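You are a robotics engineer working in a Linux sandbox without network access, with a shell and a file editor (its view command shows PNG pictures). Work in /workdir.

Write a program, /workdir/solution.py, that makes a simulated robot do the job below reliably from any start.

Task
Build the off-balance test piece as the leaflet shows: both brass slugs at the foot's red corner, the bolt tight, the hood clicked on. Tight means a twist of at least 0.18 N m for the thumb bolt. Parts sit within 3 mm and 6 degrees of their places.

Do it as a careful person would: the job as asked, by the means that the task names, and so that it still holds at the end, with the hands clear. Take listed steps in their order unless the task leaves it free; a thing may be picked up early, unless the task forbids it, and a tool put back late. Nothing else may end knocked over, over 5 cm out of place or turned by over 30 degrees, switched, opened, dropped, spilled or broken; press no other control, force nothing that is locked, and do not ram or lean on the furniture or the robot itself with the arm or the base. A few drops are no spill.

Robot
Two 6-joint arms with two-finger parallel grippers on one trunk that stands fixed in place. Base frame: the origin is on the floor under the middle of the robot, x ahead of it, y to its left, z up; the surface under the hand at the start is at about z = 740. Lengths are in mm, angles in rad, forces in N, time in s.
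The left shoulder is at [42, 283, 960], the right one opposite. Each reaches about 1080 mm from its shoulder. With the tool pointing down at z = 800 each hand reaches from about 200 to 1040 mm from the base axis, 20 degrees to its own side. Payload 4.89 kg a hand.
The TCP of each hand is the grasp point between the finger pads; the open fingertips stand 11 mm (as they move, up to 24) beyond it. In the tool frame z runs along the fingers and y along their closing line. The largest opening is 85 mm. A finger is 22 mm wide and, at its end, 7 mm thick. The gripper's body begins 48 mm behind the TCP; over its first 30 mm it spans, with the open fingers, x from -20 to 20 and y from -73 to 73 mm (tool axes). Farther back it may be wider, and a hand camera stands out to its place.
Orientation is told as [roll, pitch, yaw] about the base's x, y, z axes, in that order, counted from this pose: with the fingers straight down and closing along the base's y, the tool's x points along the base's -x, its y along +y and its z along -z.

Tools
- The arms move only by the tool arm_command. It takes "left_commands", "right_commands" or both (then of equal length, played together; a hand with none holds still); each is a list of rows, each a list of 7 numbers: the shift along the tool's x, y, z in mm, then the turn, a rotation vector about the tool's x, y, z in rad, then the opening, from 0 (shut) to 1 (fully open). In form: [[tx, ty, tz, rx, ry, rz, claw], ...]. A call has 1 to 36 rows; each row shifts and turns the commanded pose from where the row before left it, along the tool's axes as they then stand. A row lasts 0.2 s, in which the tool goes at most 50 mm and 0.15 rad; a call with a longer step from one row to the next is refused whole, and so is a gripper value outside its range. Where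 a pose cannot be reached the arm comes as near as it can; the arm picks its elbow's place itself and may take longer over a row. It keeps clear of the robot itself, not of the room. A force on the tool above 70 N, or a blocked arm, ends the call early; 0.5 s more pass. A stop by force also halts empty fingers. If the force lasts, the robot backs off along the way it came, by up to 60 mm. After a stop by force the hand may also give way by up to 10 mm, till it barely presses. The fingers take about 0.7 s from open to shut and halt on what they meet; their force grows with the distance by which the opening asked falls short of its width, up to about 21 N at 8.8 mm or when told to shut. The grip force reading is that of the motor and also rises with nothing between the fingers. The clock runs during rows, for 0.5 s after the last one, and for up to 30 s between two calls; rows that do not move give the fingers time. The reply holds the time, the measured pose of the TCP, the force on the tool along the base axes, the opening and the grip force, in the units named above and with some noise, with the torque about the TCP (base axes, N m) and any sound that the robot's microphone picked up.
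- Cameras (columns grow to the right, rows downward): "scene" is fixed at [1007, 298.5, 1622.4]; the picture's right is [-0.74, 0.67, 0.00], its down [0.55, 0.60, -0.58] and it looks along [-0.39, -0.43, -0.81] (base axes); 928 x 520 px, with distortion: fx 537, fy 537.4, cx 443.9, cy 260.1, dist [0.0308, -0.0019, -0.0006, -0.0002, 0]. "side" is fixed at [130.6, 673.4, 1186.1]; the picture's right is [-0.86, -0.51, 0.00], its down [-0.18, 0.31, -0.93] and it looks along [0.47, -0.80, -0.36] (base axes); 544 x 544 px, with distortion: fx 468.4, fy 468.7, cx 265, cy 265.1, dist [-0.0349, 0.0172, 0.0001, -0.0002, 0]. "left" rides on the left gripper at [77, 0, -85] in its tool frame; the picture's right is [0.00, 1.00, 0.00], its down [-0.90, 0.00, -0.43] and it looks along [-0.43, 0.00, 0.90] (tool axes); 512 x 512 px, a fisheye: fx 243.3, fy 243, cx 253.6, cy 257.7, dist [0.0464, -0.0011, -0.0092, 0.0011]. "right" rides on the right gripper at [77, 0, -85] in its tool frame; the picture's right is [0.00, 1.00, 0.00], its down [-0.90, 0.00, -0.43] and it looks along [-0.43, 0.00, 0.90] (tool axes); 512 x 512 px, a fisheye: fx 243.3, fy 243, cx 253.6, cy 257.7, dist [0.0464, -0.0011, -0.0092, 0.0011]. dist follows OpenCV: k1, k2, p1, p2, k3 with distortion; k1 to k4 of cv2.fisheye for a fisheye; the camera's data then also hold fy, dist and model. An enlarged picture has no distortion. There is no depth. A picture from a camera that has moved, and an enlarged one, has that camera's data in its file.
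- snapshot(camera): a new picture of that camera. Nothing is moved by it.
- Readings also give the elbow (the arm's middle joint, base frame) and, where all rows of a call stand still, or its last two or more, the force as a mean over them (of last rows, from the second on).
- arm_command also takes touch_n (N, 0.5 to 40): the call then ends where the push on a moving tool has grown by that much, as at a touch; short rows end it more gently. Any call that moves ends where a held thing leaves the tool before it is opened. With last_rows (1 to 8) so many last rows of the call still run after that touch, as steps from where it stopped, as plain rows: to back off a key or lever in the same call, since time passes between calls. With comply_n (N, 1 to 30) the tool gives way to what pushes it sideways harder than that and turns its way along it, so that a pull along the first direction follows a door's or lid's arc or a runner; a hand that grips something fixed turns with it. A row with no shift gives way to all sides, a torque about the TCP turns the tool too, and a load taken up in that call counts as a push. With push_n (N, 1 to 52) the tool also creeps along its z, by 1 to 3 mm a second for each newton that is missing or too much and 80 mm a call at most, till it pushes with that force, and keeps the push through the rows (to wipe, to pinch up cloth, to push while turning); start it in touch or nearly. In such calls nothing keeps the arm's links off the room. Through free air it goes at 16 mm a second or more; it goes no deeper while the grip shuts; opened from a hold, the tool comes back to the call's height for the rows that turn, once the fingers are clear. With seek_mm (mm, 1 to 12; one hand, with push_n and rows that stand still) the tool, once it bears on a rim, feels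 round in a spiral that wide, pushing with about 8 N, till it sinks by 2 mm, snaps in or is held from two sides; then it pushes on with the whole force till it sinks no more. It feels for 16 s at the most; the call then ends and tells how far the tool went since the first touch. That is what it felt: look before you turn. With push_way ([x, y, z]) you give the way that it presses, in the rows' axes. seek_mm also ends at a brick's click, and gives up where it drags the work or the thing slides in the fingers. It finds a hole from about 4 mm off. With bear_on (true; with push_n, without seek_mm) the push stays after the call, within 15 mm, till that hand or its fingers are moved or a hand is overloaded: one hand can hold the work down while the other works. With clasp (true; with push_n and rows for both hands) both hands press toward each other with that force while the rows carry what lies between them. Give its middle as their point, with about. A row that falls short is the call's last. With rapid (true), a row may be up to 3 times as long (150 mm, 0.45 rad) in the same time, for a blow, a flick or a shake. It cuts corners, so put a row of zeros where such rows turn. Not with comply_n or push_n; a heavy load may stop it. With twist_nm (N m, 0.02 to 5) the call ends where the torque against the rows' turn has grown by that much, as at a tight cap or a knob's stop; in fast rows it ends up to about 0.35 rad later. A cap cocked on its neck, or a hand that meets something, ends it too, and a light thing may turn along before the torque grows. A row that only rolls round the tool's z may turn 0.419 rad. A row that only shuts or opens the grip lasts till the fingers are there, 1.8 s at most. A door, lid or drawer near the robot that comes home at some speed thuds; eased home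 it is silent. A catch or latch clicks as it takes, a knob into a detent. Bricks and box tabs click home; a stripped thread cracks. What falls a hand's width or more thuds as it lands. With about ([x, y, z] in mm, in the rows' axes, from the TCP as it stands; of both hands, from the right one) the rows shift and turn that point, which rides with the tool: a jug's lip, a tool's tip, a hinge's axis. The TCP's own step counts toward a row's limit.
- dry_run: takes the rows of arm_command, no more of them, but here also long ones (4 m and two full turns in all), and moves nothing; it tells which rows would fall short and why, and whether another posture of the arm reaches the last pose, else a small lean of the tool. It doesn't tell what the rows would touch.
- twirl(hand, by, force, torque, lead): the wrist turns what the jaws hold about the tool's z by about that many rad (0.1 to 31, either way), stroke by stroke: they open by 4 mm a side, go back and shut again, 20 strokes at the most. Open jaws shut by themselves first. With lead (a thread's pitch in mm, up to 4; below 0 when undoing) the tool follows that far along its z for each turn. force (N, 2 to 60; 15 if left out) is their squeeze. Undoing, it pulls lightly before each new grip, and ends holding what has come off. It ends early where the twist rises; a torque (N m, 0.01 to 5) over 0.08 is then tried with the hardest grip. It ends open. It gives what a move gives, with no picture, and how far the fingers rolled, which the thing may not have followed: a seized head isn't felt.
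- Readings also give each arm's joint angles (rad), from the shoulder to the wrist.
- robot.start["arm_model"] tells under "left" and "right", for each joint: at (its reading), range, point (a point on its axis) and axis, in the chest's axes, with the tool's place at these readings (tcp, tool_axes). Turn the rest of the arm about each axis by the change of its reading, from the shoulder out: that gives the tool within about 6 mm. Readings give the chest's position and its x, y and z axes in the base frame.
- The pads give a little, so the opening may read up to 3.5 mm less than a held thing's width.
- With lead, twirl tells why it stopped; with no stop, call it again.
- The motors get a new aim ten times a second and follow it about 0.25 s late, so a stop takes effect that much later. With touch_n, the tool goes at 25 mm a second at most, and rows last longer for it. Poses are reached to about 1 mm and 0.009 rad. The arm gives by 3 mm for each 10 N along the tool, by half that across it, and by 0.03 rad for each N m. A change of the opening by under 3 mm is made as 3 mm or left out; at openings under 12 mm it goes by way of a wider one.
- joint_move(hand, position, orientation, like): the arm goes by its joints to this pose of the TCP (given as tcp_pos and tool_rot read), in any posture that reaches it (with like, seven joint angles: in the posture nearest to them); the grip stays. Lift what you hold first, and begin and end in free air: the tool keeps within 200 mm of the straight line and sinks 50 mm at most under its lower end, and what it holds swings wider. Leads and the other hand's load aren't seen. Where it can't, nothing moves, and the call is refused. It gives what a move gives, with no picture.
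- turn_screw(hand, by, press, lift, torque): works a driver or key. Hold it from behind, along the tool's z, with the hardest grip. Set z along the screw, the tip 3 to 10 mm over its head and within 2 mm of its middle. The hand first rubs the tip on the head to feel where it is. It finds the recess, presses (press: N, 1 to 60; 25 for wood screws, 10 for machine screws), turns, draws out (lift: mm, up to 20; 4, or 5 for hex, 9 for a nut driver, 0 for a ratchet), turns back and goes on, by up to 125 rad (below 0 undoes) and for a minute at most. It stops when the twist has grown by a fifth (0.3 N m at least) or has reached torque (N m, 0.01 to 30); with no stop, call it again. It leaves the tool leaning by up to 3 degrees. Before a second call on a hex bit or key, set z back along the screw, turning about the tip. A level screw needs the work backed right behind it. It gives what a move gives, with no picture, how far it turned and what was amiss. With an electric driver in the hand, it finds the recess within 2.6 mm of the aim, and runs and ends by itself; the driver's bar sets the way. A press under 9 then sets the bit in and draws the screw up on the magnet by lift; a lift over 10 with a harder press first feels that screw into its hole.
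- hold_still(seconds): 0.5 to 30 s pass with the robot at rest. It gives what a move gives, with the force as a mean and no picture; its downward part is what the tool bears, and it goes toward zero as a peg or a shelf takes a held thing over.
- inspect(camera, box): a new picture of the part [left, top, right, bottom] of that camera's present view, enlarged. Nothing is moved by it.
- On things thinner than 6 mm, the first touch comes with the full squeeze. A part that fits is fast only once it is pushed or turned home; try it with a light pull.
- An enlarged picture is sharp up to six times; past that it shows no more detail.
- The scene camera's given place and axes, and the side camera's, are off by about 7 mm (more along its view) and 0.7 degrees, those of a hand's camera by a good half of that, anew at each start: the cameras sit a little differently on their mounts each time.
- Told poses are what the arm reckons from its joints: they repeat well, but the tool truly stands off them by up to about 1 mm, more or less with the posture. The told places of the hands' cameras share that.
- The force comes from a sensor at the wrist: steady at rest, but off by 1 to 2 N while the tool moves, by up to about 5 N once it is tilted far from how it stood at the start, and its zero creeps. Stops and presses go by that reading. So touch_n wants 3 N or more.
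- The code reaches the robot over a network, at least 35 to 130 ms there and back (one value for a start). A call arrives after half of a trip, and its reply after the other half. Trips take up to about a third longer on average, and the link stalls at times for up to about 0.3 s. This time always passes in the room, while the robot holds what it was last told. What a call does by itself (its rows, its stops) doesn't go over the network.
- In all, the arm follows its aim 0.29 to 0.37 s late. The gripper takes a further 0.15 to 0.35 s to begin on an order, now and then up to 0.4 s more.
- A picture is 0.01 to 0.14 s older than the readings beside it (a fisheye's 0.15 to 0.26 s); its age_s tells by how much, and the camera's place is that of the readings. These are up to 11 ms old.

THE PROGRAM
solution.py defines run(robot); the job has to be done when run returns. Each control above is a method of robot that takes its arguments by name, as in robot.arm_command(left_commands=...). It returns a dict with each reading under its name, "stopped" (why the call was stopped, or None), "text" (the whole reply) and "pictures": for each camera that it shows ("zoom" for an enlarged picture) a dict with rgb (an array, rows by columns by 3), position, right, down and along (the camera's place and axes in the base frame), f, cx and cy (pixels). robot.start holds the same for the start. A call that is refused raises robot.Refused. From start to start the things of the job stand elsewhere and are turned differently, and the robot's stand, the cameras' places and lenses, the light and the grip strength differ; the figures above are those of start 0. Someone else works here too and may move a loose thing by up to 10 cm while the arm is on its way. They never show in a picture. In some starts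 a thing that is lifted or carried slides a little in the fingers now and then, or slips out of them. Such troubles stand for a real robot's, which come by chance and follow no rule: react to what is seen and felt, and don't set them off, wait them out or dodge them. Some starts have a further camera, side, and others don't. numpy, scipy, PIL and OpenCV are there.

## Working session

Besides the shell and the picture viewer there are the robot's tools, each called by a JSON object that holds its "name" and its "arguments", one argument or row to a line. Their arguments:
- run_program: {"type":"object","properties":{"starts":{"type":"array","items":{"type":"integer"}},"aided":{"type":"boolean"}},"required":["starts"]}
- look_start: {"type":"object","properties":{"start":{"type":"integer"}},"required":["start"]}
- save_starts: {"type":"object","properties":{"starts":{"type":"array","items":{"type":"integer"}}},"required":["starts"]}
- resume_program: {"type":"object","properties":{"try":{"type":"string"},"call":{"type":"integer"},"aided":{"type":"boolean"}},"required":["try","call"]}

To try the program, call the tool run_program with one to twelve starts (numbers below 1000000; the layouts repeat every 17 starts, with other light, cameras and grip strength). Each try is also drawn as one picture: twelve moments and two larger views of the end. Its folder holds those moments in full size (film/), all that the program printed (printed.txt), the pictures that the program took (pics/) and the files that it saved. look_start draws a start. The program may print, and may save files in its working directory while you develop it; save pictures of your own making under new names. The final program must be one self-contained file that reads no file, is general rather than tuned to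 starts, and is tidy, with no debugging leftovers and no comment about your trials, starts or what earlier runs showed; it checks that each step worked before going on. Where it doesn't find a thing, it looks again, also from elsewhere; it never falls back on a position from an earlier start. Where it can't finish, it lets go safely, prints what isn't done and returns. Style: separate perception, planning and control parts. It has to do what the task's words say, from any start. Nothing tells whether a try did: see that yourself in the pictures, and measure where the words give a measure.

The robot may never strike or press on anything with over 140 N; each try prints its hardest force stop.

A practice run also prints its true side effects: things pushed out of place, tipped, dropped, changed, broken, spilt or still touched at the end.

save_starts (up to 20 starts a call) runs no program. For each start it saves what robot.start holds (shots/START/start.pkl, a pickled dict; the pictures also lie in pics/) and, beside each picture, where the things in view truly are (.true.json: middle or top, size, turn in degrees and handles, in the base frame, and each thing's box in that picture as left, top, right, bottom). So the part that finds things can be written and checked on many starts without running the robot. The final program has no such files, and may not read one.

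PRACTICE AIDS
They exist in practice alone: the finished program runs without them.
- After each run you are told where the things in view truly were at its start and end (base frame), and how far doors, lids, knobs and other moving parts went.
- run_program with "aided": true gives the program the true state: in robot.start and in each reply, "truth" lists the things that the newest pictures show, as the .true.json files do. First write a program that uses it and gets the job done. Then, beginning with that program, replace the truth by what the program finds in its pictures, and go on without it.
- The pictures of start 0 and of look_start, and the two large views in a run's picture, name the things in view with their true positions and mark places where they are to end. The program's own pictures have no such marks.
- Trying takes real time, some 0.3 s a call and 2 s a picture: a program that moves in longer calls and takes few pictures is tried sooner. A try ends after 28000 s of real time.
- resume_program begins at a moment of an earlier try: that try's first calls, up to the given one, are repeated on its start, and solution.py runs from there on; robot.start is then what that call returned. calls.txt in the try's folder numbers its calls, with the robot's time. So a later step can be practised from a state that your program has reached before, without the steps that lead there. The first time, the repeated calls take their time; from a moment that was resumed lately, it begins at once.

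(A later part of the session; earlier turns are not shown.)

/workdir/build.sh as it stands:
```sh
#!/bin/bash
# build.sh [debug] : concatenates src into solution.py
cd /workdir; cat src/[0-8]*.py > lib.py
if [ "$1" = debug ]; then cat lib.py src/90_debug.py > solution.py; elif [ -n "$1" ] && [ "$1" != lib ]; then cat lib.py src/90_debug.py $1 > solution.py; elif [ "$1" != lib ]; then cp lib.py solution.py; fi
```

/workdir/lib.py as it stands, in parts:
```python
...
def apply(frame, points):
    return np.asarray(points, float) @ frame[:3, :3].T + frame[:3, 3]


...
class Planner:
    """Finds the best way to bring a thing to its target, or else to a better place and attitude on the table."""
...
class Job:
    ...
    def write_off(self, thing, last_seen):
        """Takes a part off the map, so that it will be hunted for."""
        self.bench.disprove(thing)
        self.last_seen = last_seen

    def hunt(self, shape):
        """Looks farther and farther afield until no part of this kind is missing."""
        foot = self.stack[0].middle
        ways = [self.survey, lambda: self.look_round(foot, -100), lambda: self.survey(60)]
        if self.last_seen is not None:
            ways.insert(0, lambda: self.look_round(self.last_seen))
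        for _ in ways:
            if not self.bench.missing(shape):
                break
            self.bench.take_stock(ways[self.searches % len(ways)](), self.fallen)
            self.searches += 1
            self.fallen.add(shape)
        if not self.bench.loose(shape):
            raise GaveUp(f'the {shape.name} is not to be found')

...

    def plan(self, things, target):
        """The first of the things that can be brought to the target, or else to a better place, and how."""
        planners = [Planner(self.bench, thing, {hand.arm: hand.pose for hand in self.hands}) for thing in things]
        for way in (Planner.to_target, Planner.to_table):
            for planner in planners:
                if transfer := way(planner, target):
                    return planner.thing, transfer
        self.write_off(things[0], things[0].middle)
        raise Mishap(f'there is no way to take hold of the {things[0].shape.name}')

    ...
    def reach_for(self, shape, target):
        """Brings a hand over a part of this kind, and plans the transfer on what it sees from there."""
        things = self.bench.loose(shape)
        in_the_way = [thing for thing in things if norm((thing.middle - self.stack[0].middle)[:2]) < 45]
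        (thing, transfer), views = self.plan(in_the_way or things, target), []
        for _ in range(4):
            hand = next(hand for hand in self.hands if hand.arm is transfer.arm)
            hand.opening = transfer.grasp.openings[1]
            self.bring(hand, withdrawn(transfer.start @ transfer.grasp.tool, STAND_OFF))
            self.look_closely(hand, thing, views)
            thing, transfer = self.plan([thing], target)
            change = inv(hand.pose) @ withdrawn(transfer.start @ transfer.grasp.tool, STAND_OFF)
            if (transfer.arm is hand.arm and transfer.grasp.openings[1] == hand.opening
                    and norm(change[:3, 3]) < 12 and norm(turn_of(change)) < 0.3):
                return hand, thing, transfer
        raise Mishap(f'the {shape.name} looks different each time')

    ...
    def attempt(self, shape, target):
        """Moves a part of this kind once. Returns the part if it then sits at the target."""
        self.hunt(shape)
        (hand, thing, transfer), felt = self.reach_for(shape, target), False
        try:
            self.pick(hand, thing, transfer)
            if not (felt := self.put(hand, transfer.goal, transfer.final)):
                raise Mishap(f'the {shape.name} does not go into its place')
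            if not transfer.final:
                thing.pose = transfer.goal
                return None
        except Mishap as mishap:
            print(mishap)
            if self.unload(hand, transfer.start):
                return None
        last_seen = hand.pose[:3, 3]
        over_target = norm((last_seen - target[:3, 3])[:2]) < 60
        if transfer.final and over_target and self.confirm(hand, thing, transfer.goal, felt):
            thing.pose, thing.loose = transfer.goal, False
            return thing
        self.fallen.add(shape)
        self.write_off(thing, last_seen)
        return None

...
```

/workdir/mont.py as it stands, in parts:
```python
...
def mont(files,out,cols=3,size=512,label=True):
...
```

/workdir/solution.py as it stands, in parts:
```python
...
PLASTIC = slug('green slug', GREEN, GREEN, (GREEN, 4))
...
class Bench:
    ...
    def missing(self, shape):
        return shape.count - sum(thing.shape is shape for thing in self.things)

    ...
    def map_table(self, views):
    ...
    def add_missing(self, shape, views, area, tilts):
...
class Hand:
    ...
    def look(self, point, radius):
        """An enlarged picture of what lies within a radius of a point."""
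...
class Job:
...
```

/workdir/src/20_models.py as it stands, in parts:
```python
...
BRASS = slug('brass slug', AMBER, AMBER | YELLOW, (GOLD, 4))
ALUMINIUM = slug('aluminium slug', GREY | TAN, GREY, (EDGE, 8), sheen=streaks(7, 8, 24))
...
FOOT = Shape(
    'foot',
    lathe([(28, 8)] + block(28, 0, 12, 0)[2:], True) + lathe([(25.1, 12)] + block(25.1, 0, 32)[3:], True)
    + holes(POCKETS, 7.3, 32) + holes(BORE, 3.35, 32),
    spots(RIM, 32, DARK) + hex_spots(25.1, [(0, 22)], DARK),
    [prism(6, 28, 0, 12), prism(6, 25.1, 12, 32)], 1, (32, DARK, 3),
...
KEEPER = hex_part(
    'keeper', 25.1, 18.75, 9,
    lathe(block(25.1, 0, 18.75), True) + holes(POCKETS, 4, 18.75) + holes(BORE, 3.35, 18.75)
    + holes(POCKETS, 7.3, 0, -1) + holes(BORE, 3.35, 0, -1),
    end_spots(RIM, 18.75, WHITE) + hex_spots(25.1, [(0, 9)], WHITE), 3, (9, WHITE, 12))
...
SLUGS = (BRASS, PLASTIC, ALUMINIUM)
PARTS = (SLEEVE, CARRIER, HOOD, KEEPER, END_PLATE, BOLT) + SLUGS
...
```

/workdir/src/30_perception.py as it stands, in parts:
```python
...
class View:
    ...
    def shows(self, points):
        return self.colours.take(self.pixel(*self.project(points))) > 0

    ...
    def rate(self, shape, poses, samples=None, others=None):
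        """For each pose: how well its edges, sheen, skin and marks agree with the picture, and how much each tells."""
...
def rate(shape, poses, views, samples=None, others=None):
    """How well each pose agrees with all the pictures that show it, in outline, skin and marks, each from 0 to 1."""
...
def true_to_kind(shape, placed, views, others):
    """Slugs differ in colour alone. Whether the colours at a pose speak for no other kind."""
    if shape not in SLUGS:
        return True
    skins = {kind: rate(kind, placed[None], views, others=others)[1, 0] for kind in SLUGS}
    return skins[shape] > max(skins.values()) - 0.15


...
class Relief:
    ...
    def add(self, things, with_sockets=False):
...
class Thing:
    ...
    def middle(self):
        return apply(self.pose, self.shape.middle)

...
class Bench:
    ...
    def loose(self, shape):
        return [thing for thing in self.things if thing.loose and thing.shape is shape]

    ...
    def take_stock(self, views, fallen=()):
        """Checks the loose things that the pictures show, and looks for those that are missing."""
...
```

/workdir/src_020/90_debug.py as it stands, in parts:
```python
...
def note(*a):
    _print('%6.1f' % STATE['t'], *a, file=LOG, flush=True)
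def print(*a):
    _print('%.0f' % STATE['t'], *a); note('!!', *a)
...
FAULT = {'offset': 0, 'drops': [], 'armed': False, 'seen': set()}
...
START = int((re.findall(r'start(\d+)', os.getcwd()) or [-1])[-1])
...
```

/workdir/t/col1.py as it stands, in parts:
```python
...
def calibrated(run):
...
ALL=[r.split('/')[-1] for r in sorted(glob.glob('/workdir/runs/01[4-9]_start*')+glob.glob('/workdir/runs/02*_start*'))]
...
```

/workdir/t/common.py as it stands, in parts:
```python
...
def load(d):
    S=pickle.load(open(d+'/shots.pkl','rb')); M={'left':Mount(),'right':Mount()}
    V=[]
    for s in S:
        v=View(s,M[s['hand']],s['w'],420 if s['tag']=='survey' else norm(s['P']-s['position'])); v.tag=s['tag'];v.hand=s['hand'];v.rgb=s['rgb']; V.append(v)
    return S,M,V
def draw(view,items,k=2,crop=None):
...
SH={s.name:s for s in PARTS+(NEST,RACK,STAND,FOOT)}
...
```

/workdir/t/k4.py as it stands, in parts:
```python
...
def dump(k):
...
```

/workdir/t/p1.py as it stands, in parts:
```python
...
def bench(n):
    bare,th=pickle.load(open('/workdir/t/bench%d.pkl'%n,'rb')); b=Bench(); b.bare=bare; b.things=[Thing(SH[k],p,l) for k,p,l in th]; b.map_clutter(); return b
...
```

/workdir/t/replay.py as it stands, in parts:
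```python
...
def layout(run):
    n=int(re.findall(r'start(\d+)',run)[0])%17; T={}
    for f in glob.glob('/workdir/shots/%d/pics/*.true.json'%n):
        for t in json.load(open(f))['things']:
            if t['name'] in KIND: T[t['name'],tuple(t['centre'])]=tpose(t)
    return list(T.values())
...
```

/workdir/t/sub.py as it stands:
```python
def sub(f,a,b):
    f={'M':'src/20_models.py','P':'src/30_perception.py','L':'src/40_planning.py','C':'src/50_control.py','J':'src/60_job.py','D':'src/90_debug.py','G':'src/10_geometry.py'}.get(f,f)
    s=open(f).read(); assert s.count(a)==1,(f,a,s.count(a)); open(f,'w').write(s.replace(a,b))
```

```bash
cd /workdir && PYTHONPATH=$PYTHONPATH:t python3 - <<'E'
from sub import sub
sub('P',"max(skins.values()) - 0.15","max(skins.values()) - 0.05")
sub('J',"""    def plan(self, things, target):
        \"\"\"The first of the things that can be brought to the target, or else to a better place, and how.\"\"\"
        planners = [Planner(self.bench, thing, {hand.arm: hand.pose for hand in self.hands}) for thing in things]
        for way in (Planner.to_target, Planner.to_table):
            for planner in planners:
                if transfer := way(planner, target):
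                    return planner.thing, transfer
""","""    def plan(self, things, shape, target):
        \"\"\"The first of the things that can be brought to this shape's target, or else to a better place, and how.\"\"\"
        planners = [Planner(self.bench, thing, {hand.arm: hand.pose for hand in self.hands}) for thing in things]
        for way, among in ((Planner.to_target, (shape,)), (Planner.to_table, PARTS)):
            for planner in planners:
                if planner.shape in among and (transfer := way(planner, target)):
                    return planner.thing, transfer
""")
sub('J',"""        \"\"\"Brings a hand over a part of this kind, and plans the transfer on what it sees from there.\"\"\"
        things = self.bench.loose(shape)
        in_the_way = [thing for thing in things if norm((thing.middle - self.stack[0].middle)[:2]) < 45]
        (thing, transfer), views = self.plan(in_the_way or things, target), []
""","""        \"\"\"Brings a hand over a part of this kind, or one that is in its way, and plans on what it sees from there.\"\"\"
        in_the_way = [thing for thing in self.bench.things
                      if thing.loose and norm((thing.middle - self.stack[0].middle)[:2]) < 45]
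        (thing, transfer), views = self.plan(in_the_way or self.bench.loose(shape), shape, target), []
""")
sub('J',"self.plan([thing], target)","self.plan([thing], shape, target)")
sub('J',"f'the {shape.name} looks different each time'","f'the {thing.shape.name} looks different each time'")
sub('J',"f'the {shape.name} does not go into its place'","f'the {thing.shape.name} does not go into its place'")
sub('J',"""        self.fallen.add(shape)
        self.write_off(thing, last_seen)""","""        self.fallen.add(thing.shape)
        self.write_off(thing, last_seen)""")
E
./build.sh lib
cat > t/reg.py <<'E'
"""Survey regression over many runs: true and false candidate scores for each kind."""
from col1 import *
k=int(sys.argv[1]); out=[]
s0=lib.search
for run in ALL[k::2]:
    M,views,close,b=calibrated(run); L=layout(run); C=[]
    def s(shape,*a,**kw):
        r=s0(shape,*a,**kw)
        for sc,p in r: C.append((shape.name,sc,p))
        return r
    lib.search=s; b.take_stock(views); lib.search=s0
    got=[(t.shape.name,t.pose) for t in b.things]
    out.append((run,C,got)); pickle.dump(out,open('/workdir/t/reg%d.pkl'%k,'wb'))
E
cat > t/reg2.py <<'E'
from replay import *
import collections
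R=sum((pickle.load(open('/workdir/t/reg%d.pkl'%k,'rb')) for k in (0,1)),[]); Tr=collections.defaultdict(list); Fa=collections.defaultdict(list)
for run,C,got in R:
    L=[(sh,apply(T,sh.middle)) for sh,T in layout(run) if sh is not FOOT]
    G=[Thing(SH[n],p) for n,p in got]
    for sh,m in L:
        near=[sc for n,sc,p in C if n==sh.name and norm(apply(p,sh.middle)-m)<6]
        Tr[sh.name].append((max(near+[0]),run[:3]+run[9:],m.round()))
        if not any(g.shape is sh and norm(g.middle-m)<6 for g in G): print(run,'missed',sh.name,m,'have',[g.middle.round() for g in G if g.shape is sh])
    for n,sc,p in C:
        sh=SH[n]; m=apply(p,sh.middle)
        if sh in PARTS and not any(s is sh and norm(x-m)<sh.size for s,x in L): Fa[n].append((sc,run[:3]+run[9:],m.round()))
print(len(R))
for n in Tr:
    print(n,'true low',['%.2f %s'%x[:2] for x in sorted(Tr[n],key=lambda x:x[0])[:6]],'\n     false high',['%.2f %s %s'%x for x in sorted(Fa[n],key=lambda x:-x[0])[:4]])
E
export OMP_NUM_THREADS=1 PYTHONPATH=$PYTHONPATH:t; time (python3 t/reg.py 0 & python3 t/reg.py 1; wait); python3 t/reg2.py
```

```text
Still running in the background as job /tmp/bash_jobs.1000/abd14c9aa5b9 (pid 8962).
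```

```bash
cat /tmp/bash_jobs.1000/abd14c9aa5b9/stdout /tmp/bash_jobs.1000/abd14c9aa5b9/stderr | cut -c1-260
```

```text
80
brass slug true low ['0.27 020117', '0.35 01776', '0.36 019111', '0.38 01554', '0.40 01447', '0.42 01893'] 
     false high ['0.20 019106 [730. -15. 747.]', '0.19 020117 [ 726. -451.  747.]', '0.18 020123 [729. -16. 747.]', '0.18 019107 [ 727. -376.  747.]']
aluminium slug true low ['0.27 019111', '0.37 019106', '0.38 01773', '0.38 019108', '0.38 01557', '0.39 01555'] 
     false high ['0.29 020113 [ 263. -343.  747.]', '0.28 019105 [389. 604. 756.]', '0.27 01554 [577. -48. 762.]', '0.27 019109 [1017. -349.  747.]']
green slug true low ['0.36 01776', '0.38 01664', '0.40 020120', '0.40 01445', '0.40 01781', '0.40 01779'] 
     false high ['0.12 01554 [576.  13. 762.]', '0.12 01671 [576.  13. 762.]', '0.12 020122 [576.  13. 762.]', '0.12 01780 [560.  13. 762.]']
carrier true low ['0.43 020114', '0.44 01450', '0.44 01553', '0.46 01669', '0.46 01776', '0.47 019110'] 
     false high []
keeper true low ['0.38 019111', '0.50 019104', '0.50 01553', '0.51 01887', '0.52 01670', '0.52 020121'] 
     false high ['0.12 01781 [ 883. -223.  749.]', '0.11 020120 [ 929. -224.  749.]', '0.10 019110 [935. 227. 749.]', '0.10 01447 [ 882. -222.  749.]']
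sleeve true low ['0.59 01443', '0.59 01890', '0.60 01782', '0.60 01444', '0.61 019105', '0.61 01895'] 
     false high ['0.21 01780 [418. 333. 781.]', '0.18 01559 [452. 352. 781.]', '0.17 020114 [417. 333. 781.]', '0.17 01776 [453. 354. 781.]']
end plate true low ['0.49 01551', '0.50 020119', '0.51 01885', '0.52 01434', '0.52 019102', '0.53 01668'] 
     false high ['0.25 01559 [593.  -1. 788.]', '0.24 01666 [593.  -1. 788.]', '0.24 01783 [593.   1. 788.]', '0.24 01442 [593.   0. 788.]']
bolt true low ['0.37 01549', '0.40 01449', '0.40 020112', '0.40 01557', '0.40 01890', '0.40 01892'] 
     false high ['0.17 020113 [716. -52. 749.]', '0.16 01445 [718. -53. 749.]', '0.15 01781 [ 697. -228.  753.]', '0.15 020116 [ 850. -392.  752.]']
hood true low ['0.58 019110', '0.59 020114', '0.61 01559', '0.61 01776', '0.61 01893', '0.62 01670'] 
     false high ['0.29 020116 [935. -33. 754.]', '0.28 01894 [850. 162. 754.]', '0.28 01777 [852. 162. 754.]', '0.28 01668 [800. 120. 754.]']

real	22m20.075s
user	43m38.871s
sys	0m8.017s
```

```bash
cd /workdir && cat > t/low.py <<'E'
from col1 import *
ims=[]
for run,sh0 in (('020_start117',BRASS),('019_start111',ALUMINIUM),('017_start76',BRASS),('019_start111',KEEPER)):
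    M,views,close,b=calibrated(run); L=layout(run); r=[]
    R=[x for k in (0,1) for x in pickle.load(open('/workdir/t/reg%d.pkl'%k,'rb')) if x[0]==run][0]
    for sh,T in L:
        if sh is sh0:
            m=apply(T,sh.middle); r.append(max([(sc,p) for n,sc,p in R[1] if n==sh.name and norm(apply(p,sh.middle)-m)<6],key=lambda x:x[0])+(m,))
    sc,p,m=min(r,key=lambda x:x[0]); vs=[v for v in views if v.shows(m[None])[0]][:7]
    print(run,sc,m,apply(p,sh0.middle),[rate(sh0,p[None],[v],others=())[:2,0] for v in vs])
    row=[cv2.resize(draw(v,[(sh0,p)],3,(m,60 if sh0 in SLUGS else 100)),(200,200)) for v in vs]; ims+=row+[row[0]*0]*(7-len(row))
mont(ims,'/workdir/pics/m.png',7,200)
E
OMP_NUM_THREADS=1 PYTHONPATH=$PYTHONPATH:t python3 t/low.py
```

```text
020_start117 0.27480398528903616 [407. 101. 756.] [406.72 101.36 756.  ] [array([0.51, 0.02]), array([0.69, 0.98])]
019_start111 0.2670143669956504 [680. 100. 761.] [681.26  99.63 761.  ] [array([0.25, 0.98]), array([0.35, 0.92]), array([0.39, 0.98]), array([0.3 , 0.92]), array([0.24, 0.98]), array([0.5 , 0.92])]
017_start76 0.3529652212021768 [461. -36. 756.] [460.79 -35.   756.  ] [array([0.45, 0.54]), array([0.44, 0.81]), array([0.55, 0.4 ]), array([0.74, 0.87])]
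019_start111 0.38096224028871156 [856.   159.   749.38] [856.22 159.95 749.37] [array([0.5 , 0.98]), array([0.32, 0.98]), array([0.34, 0.98]), array([0.5 , 0.91])]
```

View /workdir/pics/m.png

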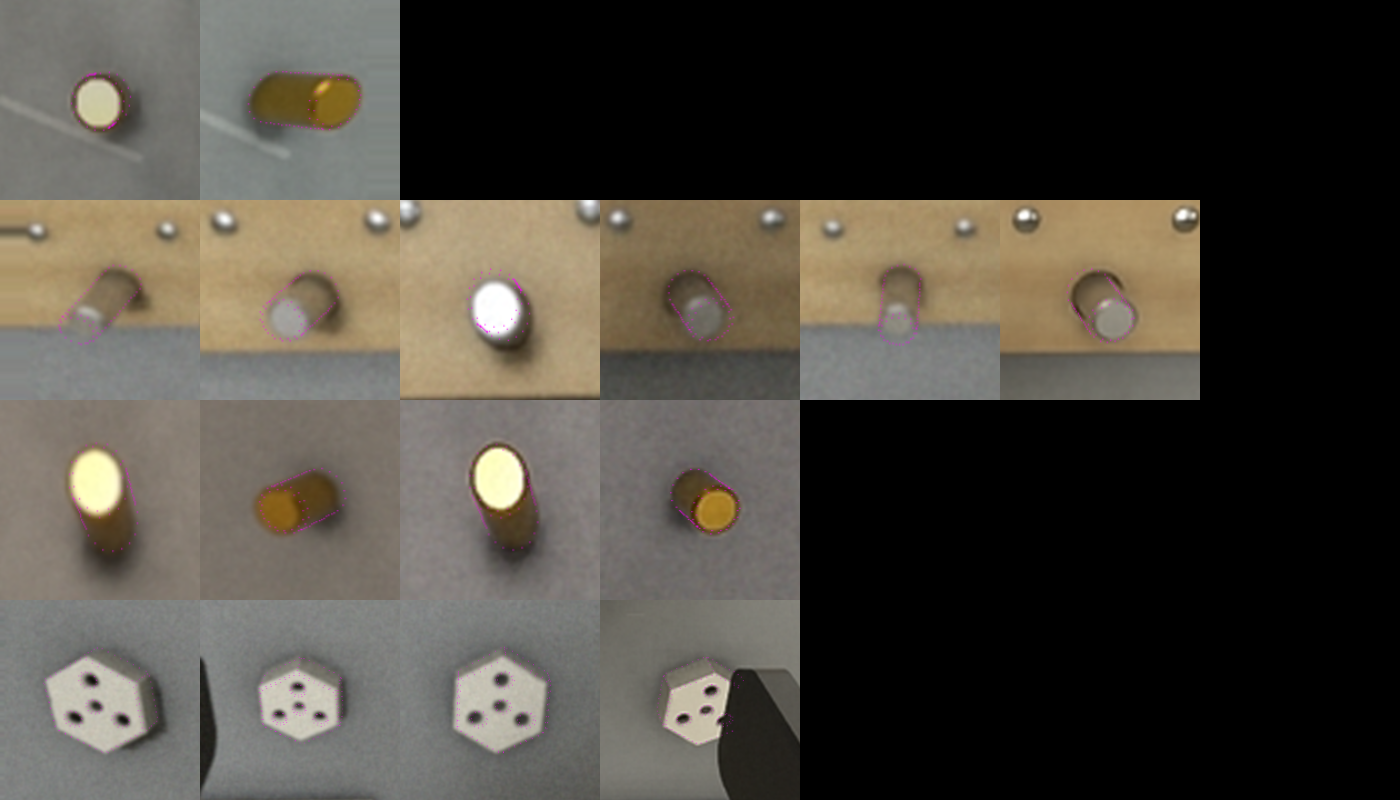

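```bash
cd /workdir && PYTHONPATH=$PYTHONPATH:t python3 - <<'E'
from sub import sub
sub('P','''    """What stands where: the known things, the bare table, and clutter, which is whatever else hides the table."""
    CONVINCING = 0.24

''','''    """What stands where: the known things, the bare table, and clutter, which is whatever else hides the table."""

''')
sub('P',"def add_missing(self, shape, views, area, tilts):","def add_missing(self, shape, views, area, tilts, enough):")
sub('P',"if missing and rating > self.CONVINCING and","if missing and rating > enough and")
sub('P','''    def take_stock(self, views, fallen=()):
        """Checks the loose things that the pictures show, and looks for those that are missing."""
        self.map_table(views)
''','''    def take_stock(self, views, fallen=(), searches=0):
        """Checks the loose things that the pictures show, and looks for those that are missing.

        The more searches have been in vain, the fainter a likeness is worth a closer look."""
        enough = 0.24 - 0.02 * min(searches, 4)
        self.map_table(views)
''')
sub('P',"if rating < self.CONVINCING:","if rating < enough:")
sub('P',"self.add_missing(shape, views, area, shape.tilts)","self.add_missing(shape, views, area, shape.tilts, enough)")
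sub('P',"shape.odd_tilts * (shape in fallen))","shape.odd_tilts * (shape in fallen), enough)")
sub('J',"(), self.fallen)","(), self.fallen, self.searches)")
E
cat > exp/fault4.py <<'E'
# start: (kind that is mislabelled, as what, whether the close look is fooled too), drops
CASES = {124: ((BRASS, ALUMINIUM, True), ['kee']), 125: ((BRASS, ALUMINIUM, False), ['car', 'hoo']), 126: ((PLASTIC, ALUMINIUM, True), ['end']),
         127: ((ALUMINIUM, BRASS, False), ['sle', 'end']), 128: ((BRASS, PLASTIC, True), ['hoo']), 129: ((PLASTIC, BRASS, True), ['car', 'kee']),
         130: (None, ['car', 'kee', 'sle']), 131: (None, ['end', 'bol', 'hoo']), 132: (None, ['kee', 'end', 'hoo']), 133: (None, ['car', 'sle', 'bol']),
         134: (None, ['car', 'end', 'hoo']), 135: (None, ['kee', 'sle', 'hoo'])}
SWAP, FAULT['drops'] = CASES[START]
_build_in, _closely = Job.build_in, Job.look_closely
def build_in(j, shape, target):
    global SWAP
    if SWAP and shape is SWAP[1] and j.bench.loose(SWAP[0]):
        t = j.bench.loose(SWAP[0])[0]; mine = j.bench.loose(shape)
        j.bench.things.remove(t); j.bench.things.insert(0, t)
        FAULT['fool'] = (t, SWAP[0]) if SWAP[2] else None
        t.shape = shape; j.bench.things.remove(mine[-1]); note('INJECT mislabel', t.middle); SWAP = None
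    return _build_in(j, shape, target)
def closely(j, h, t, v):
    if FAULT.get('fool') and FAULT['fool'][0] is t:
        told, t.shape = t.shape, FAULT['fool'][1]
        try: _closely(j, h, t, v)
        finally: t.shape = told
    else: _closely(j, h, t, v)
Job.build_in, Job.look_closely = build_in, closely
E
./build.sh exp/fault4.py && python3 -c "import ast;ast.parse(open('solution.py').read())" && awk 'length>120 {print FILENAME": "FNR}' src/[0-8]*
```

```text
(no output)
```

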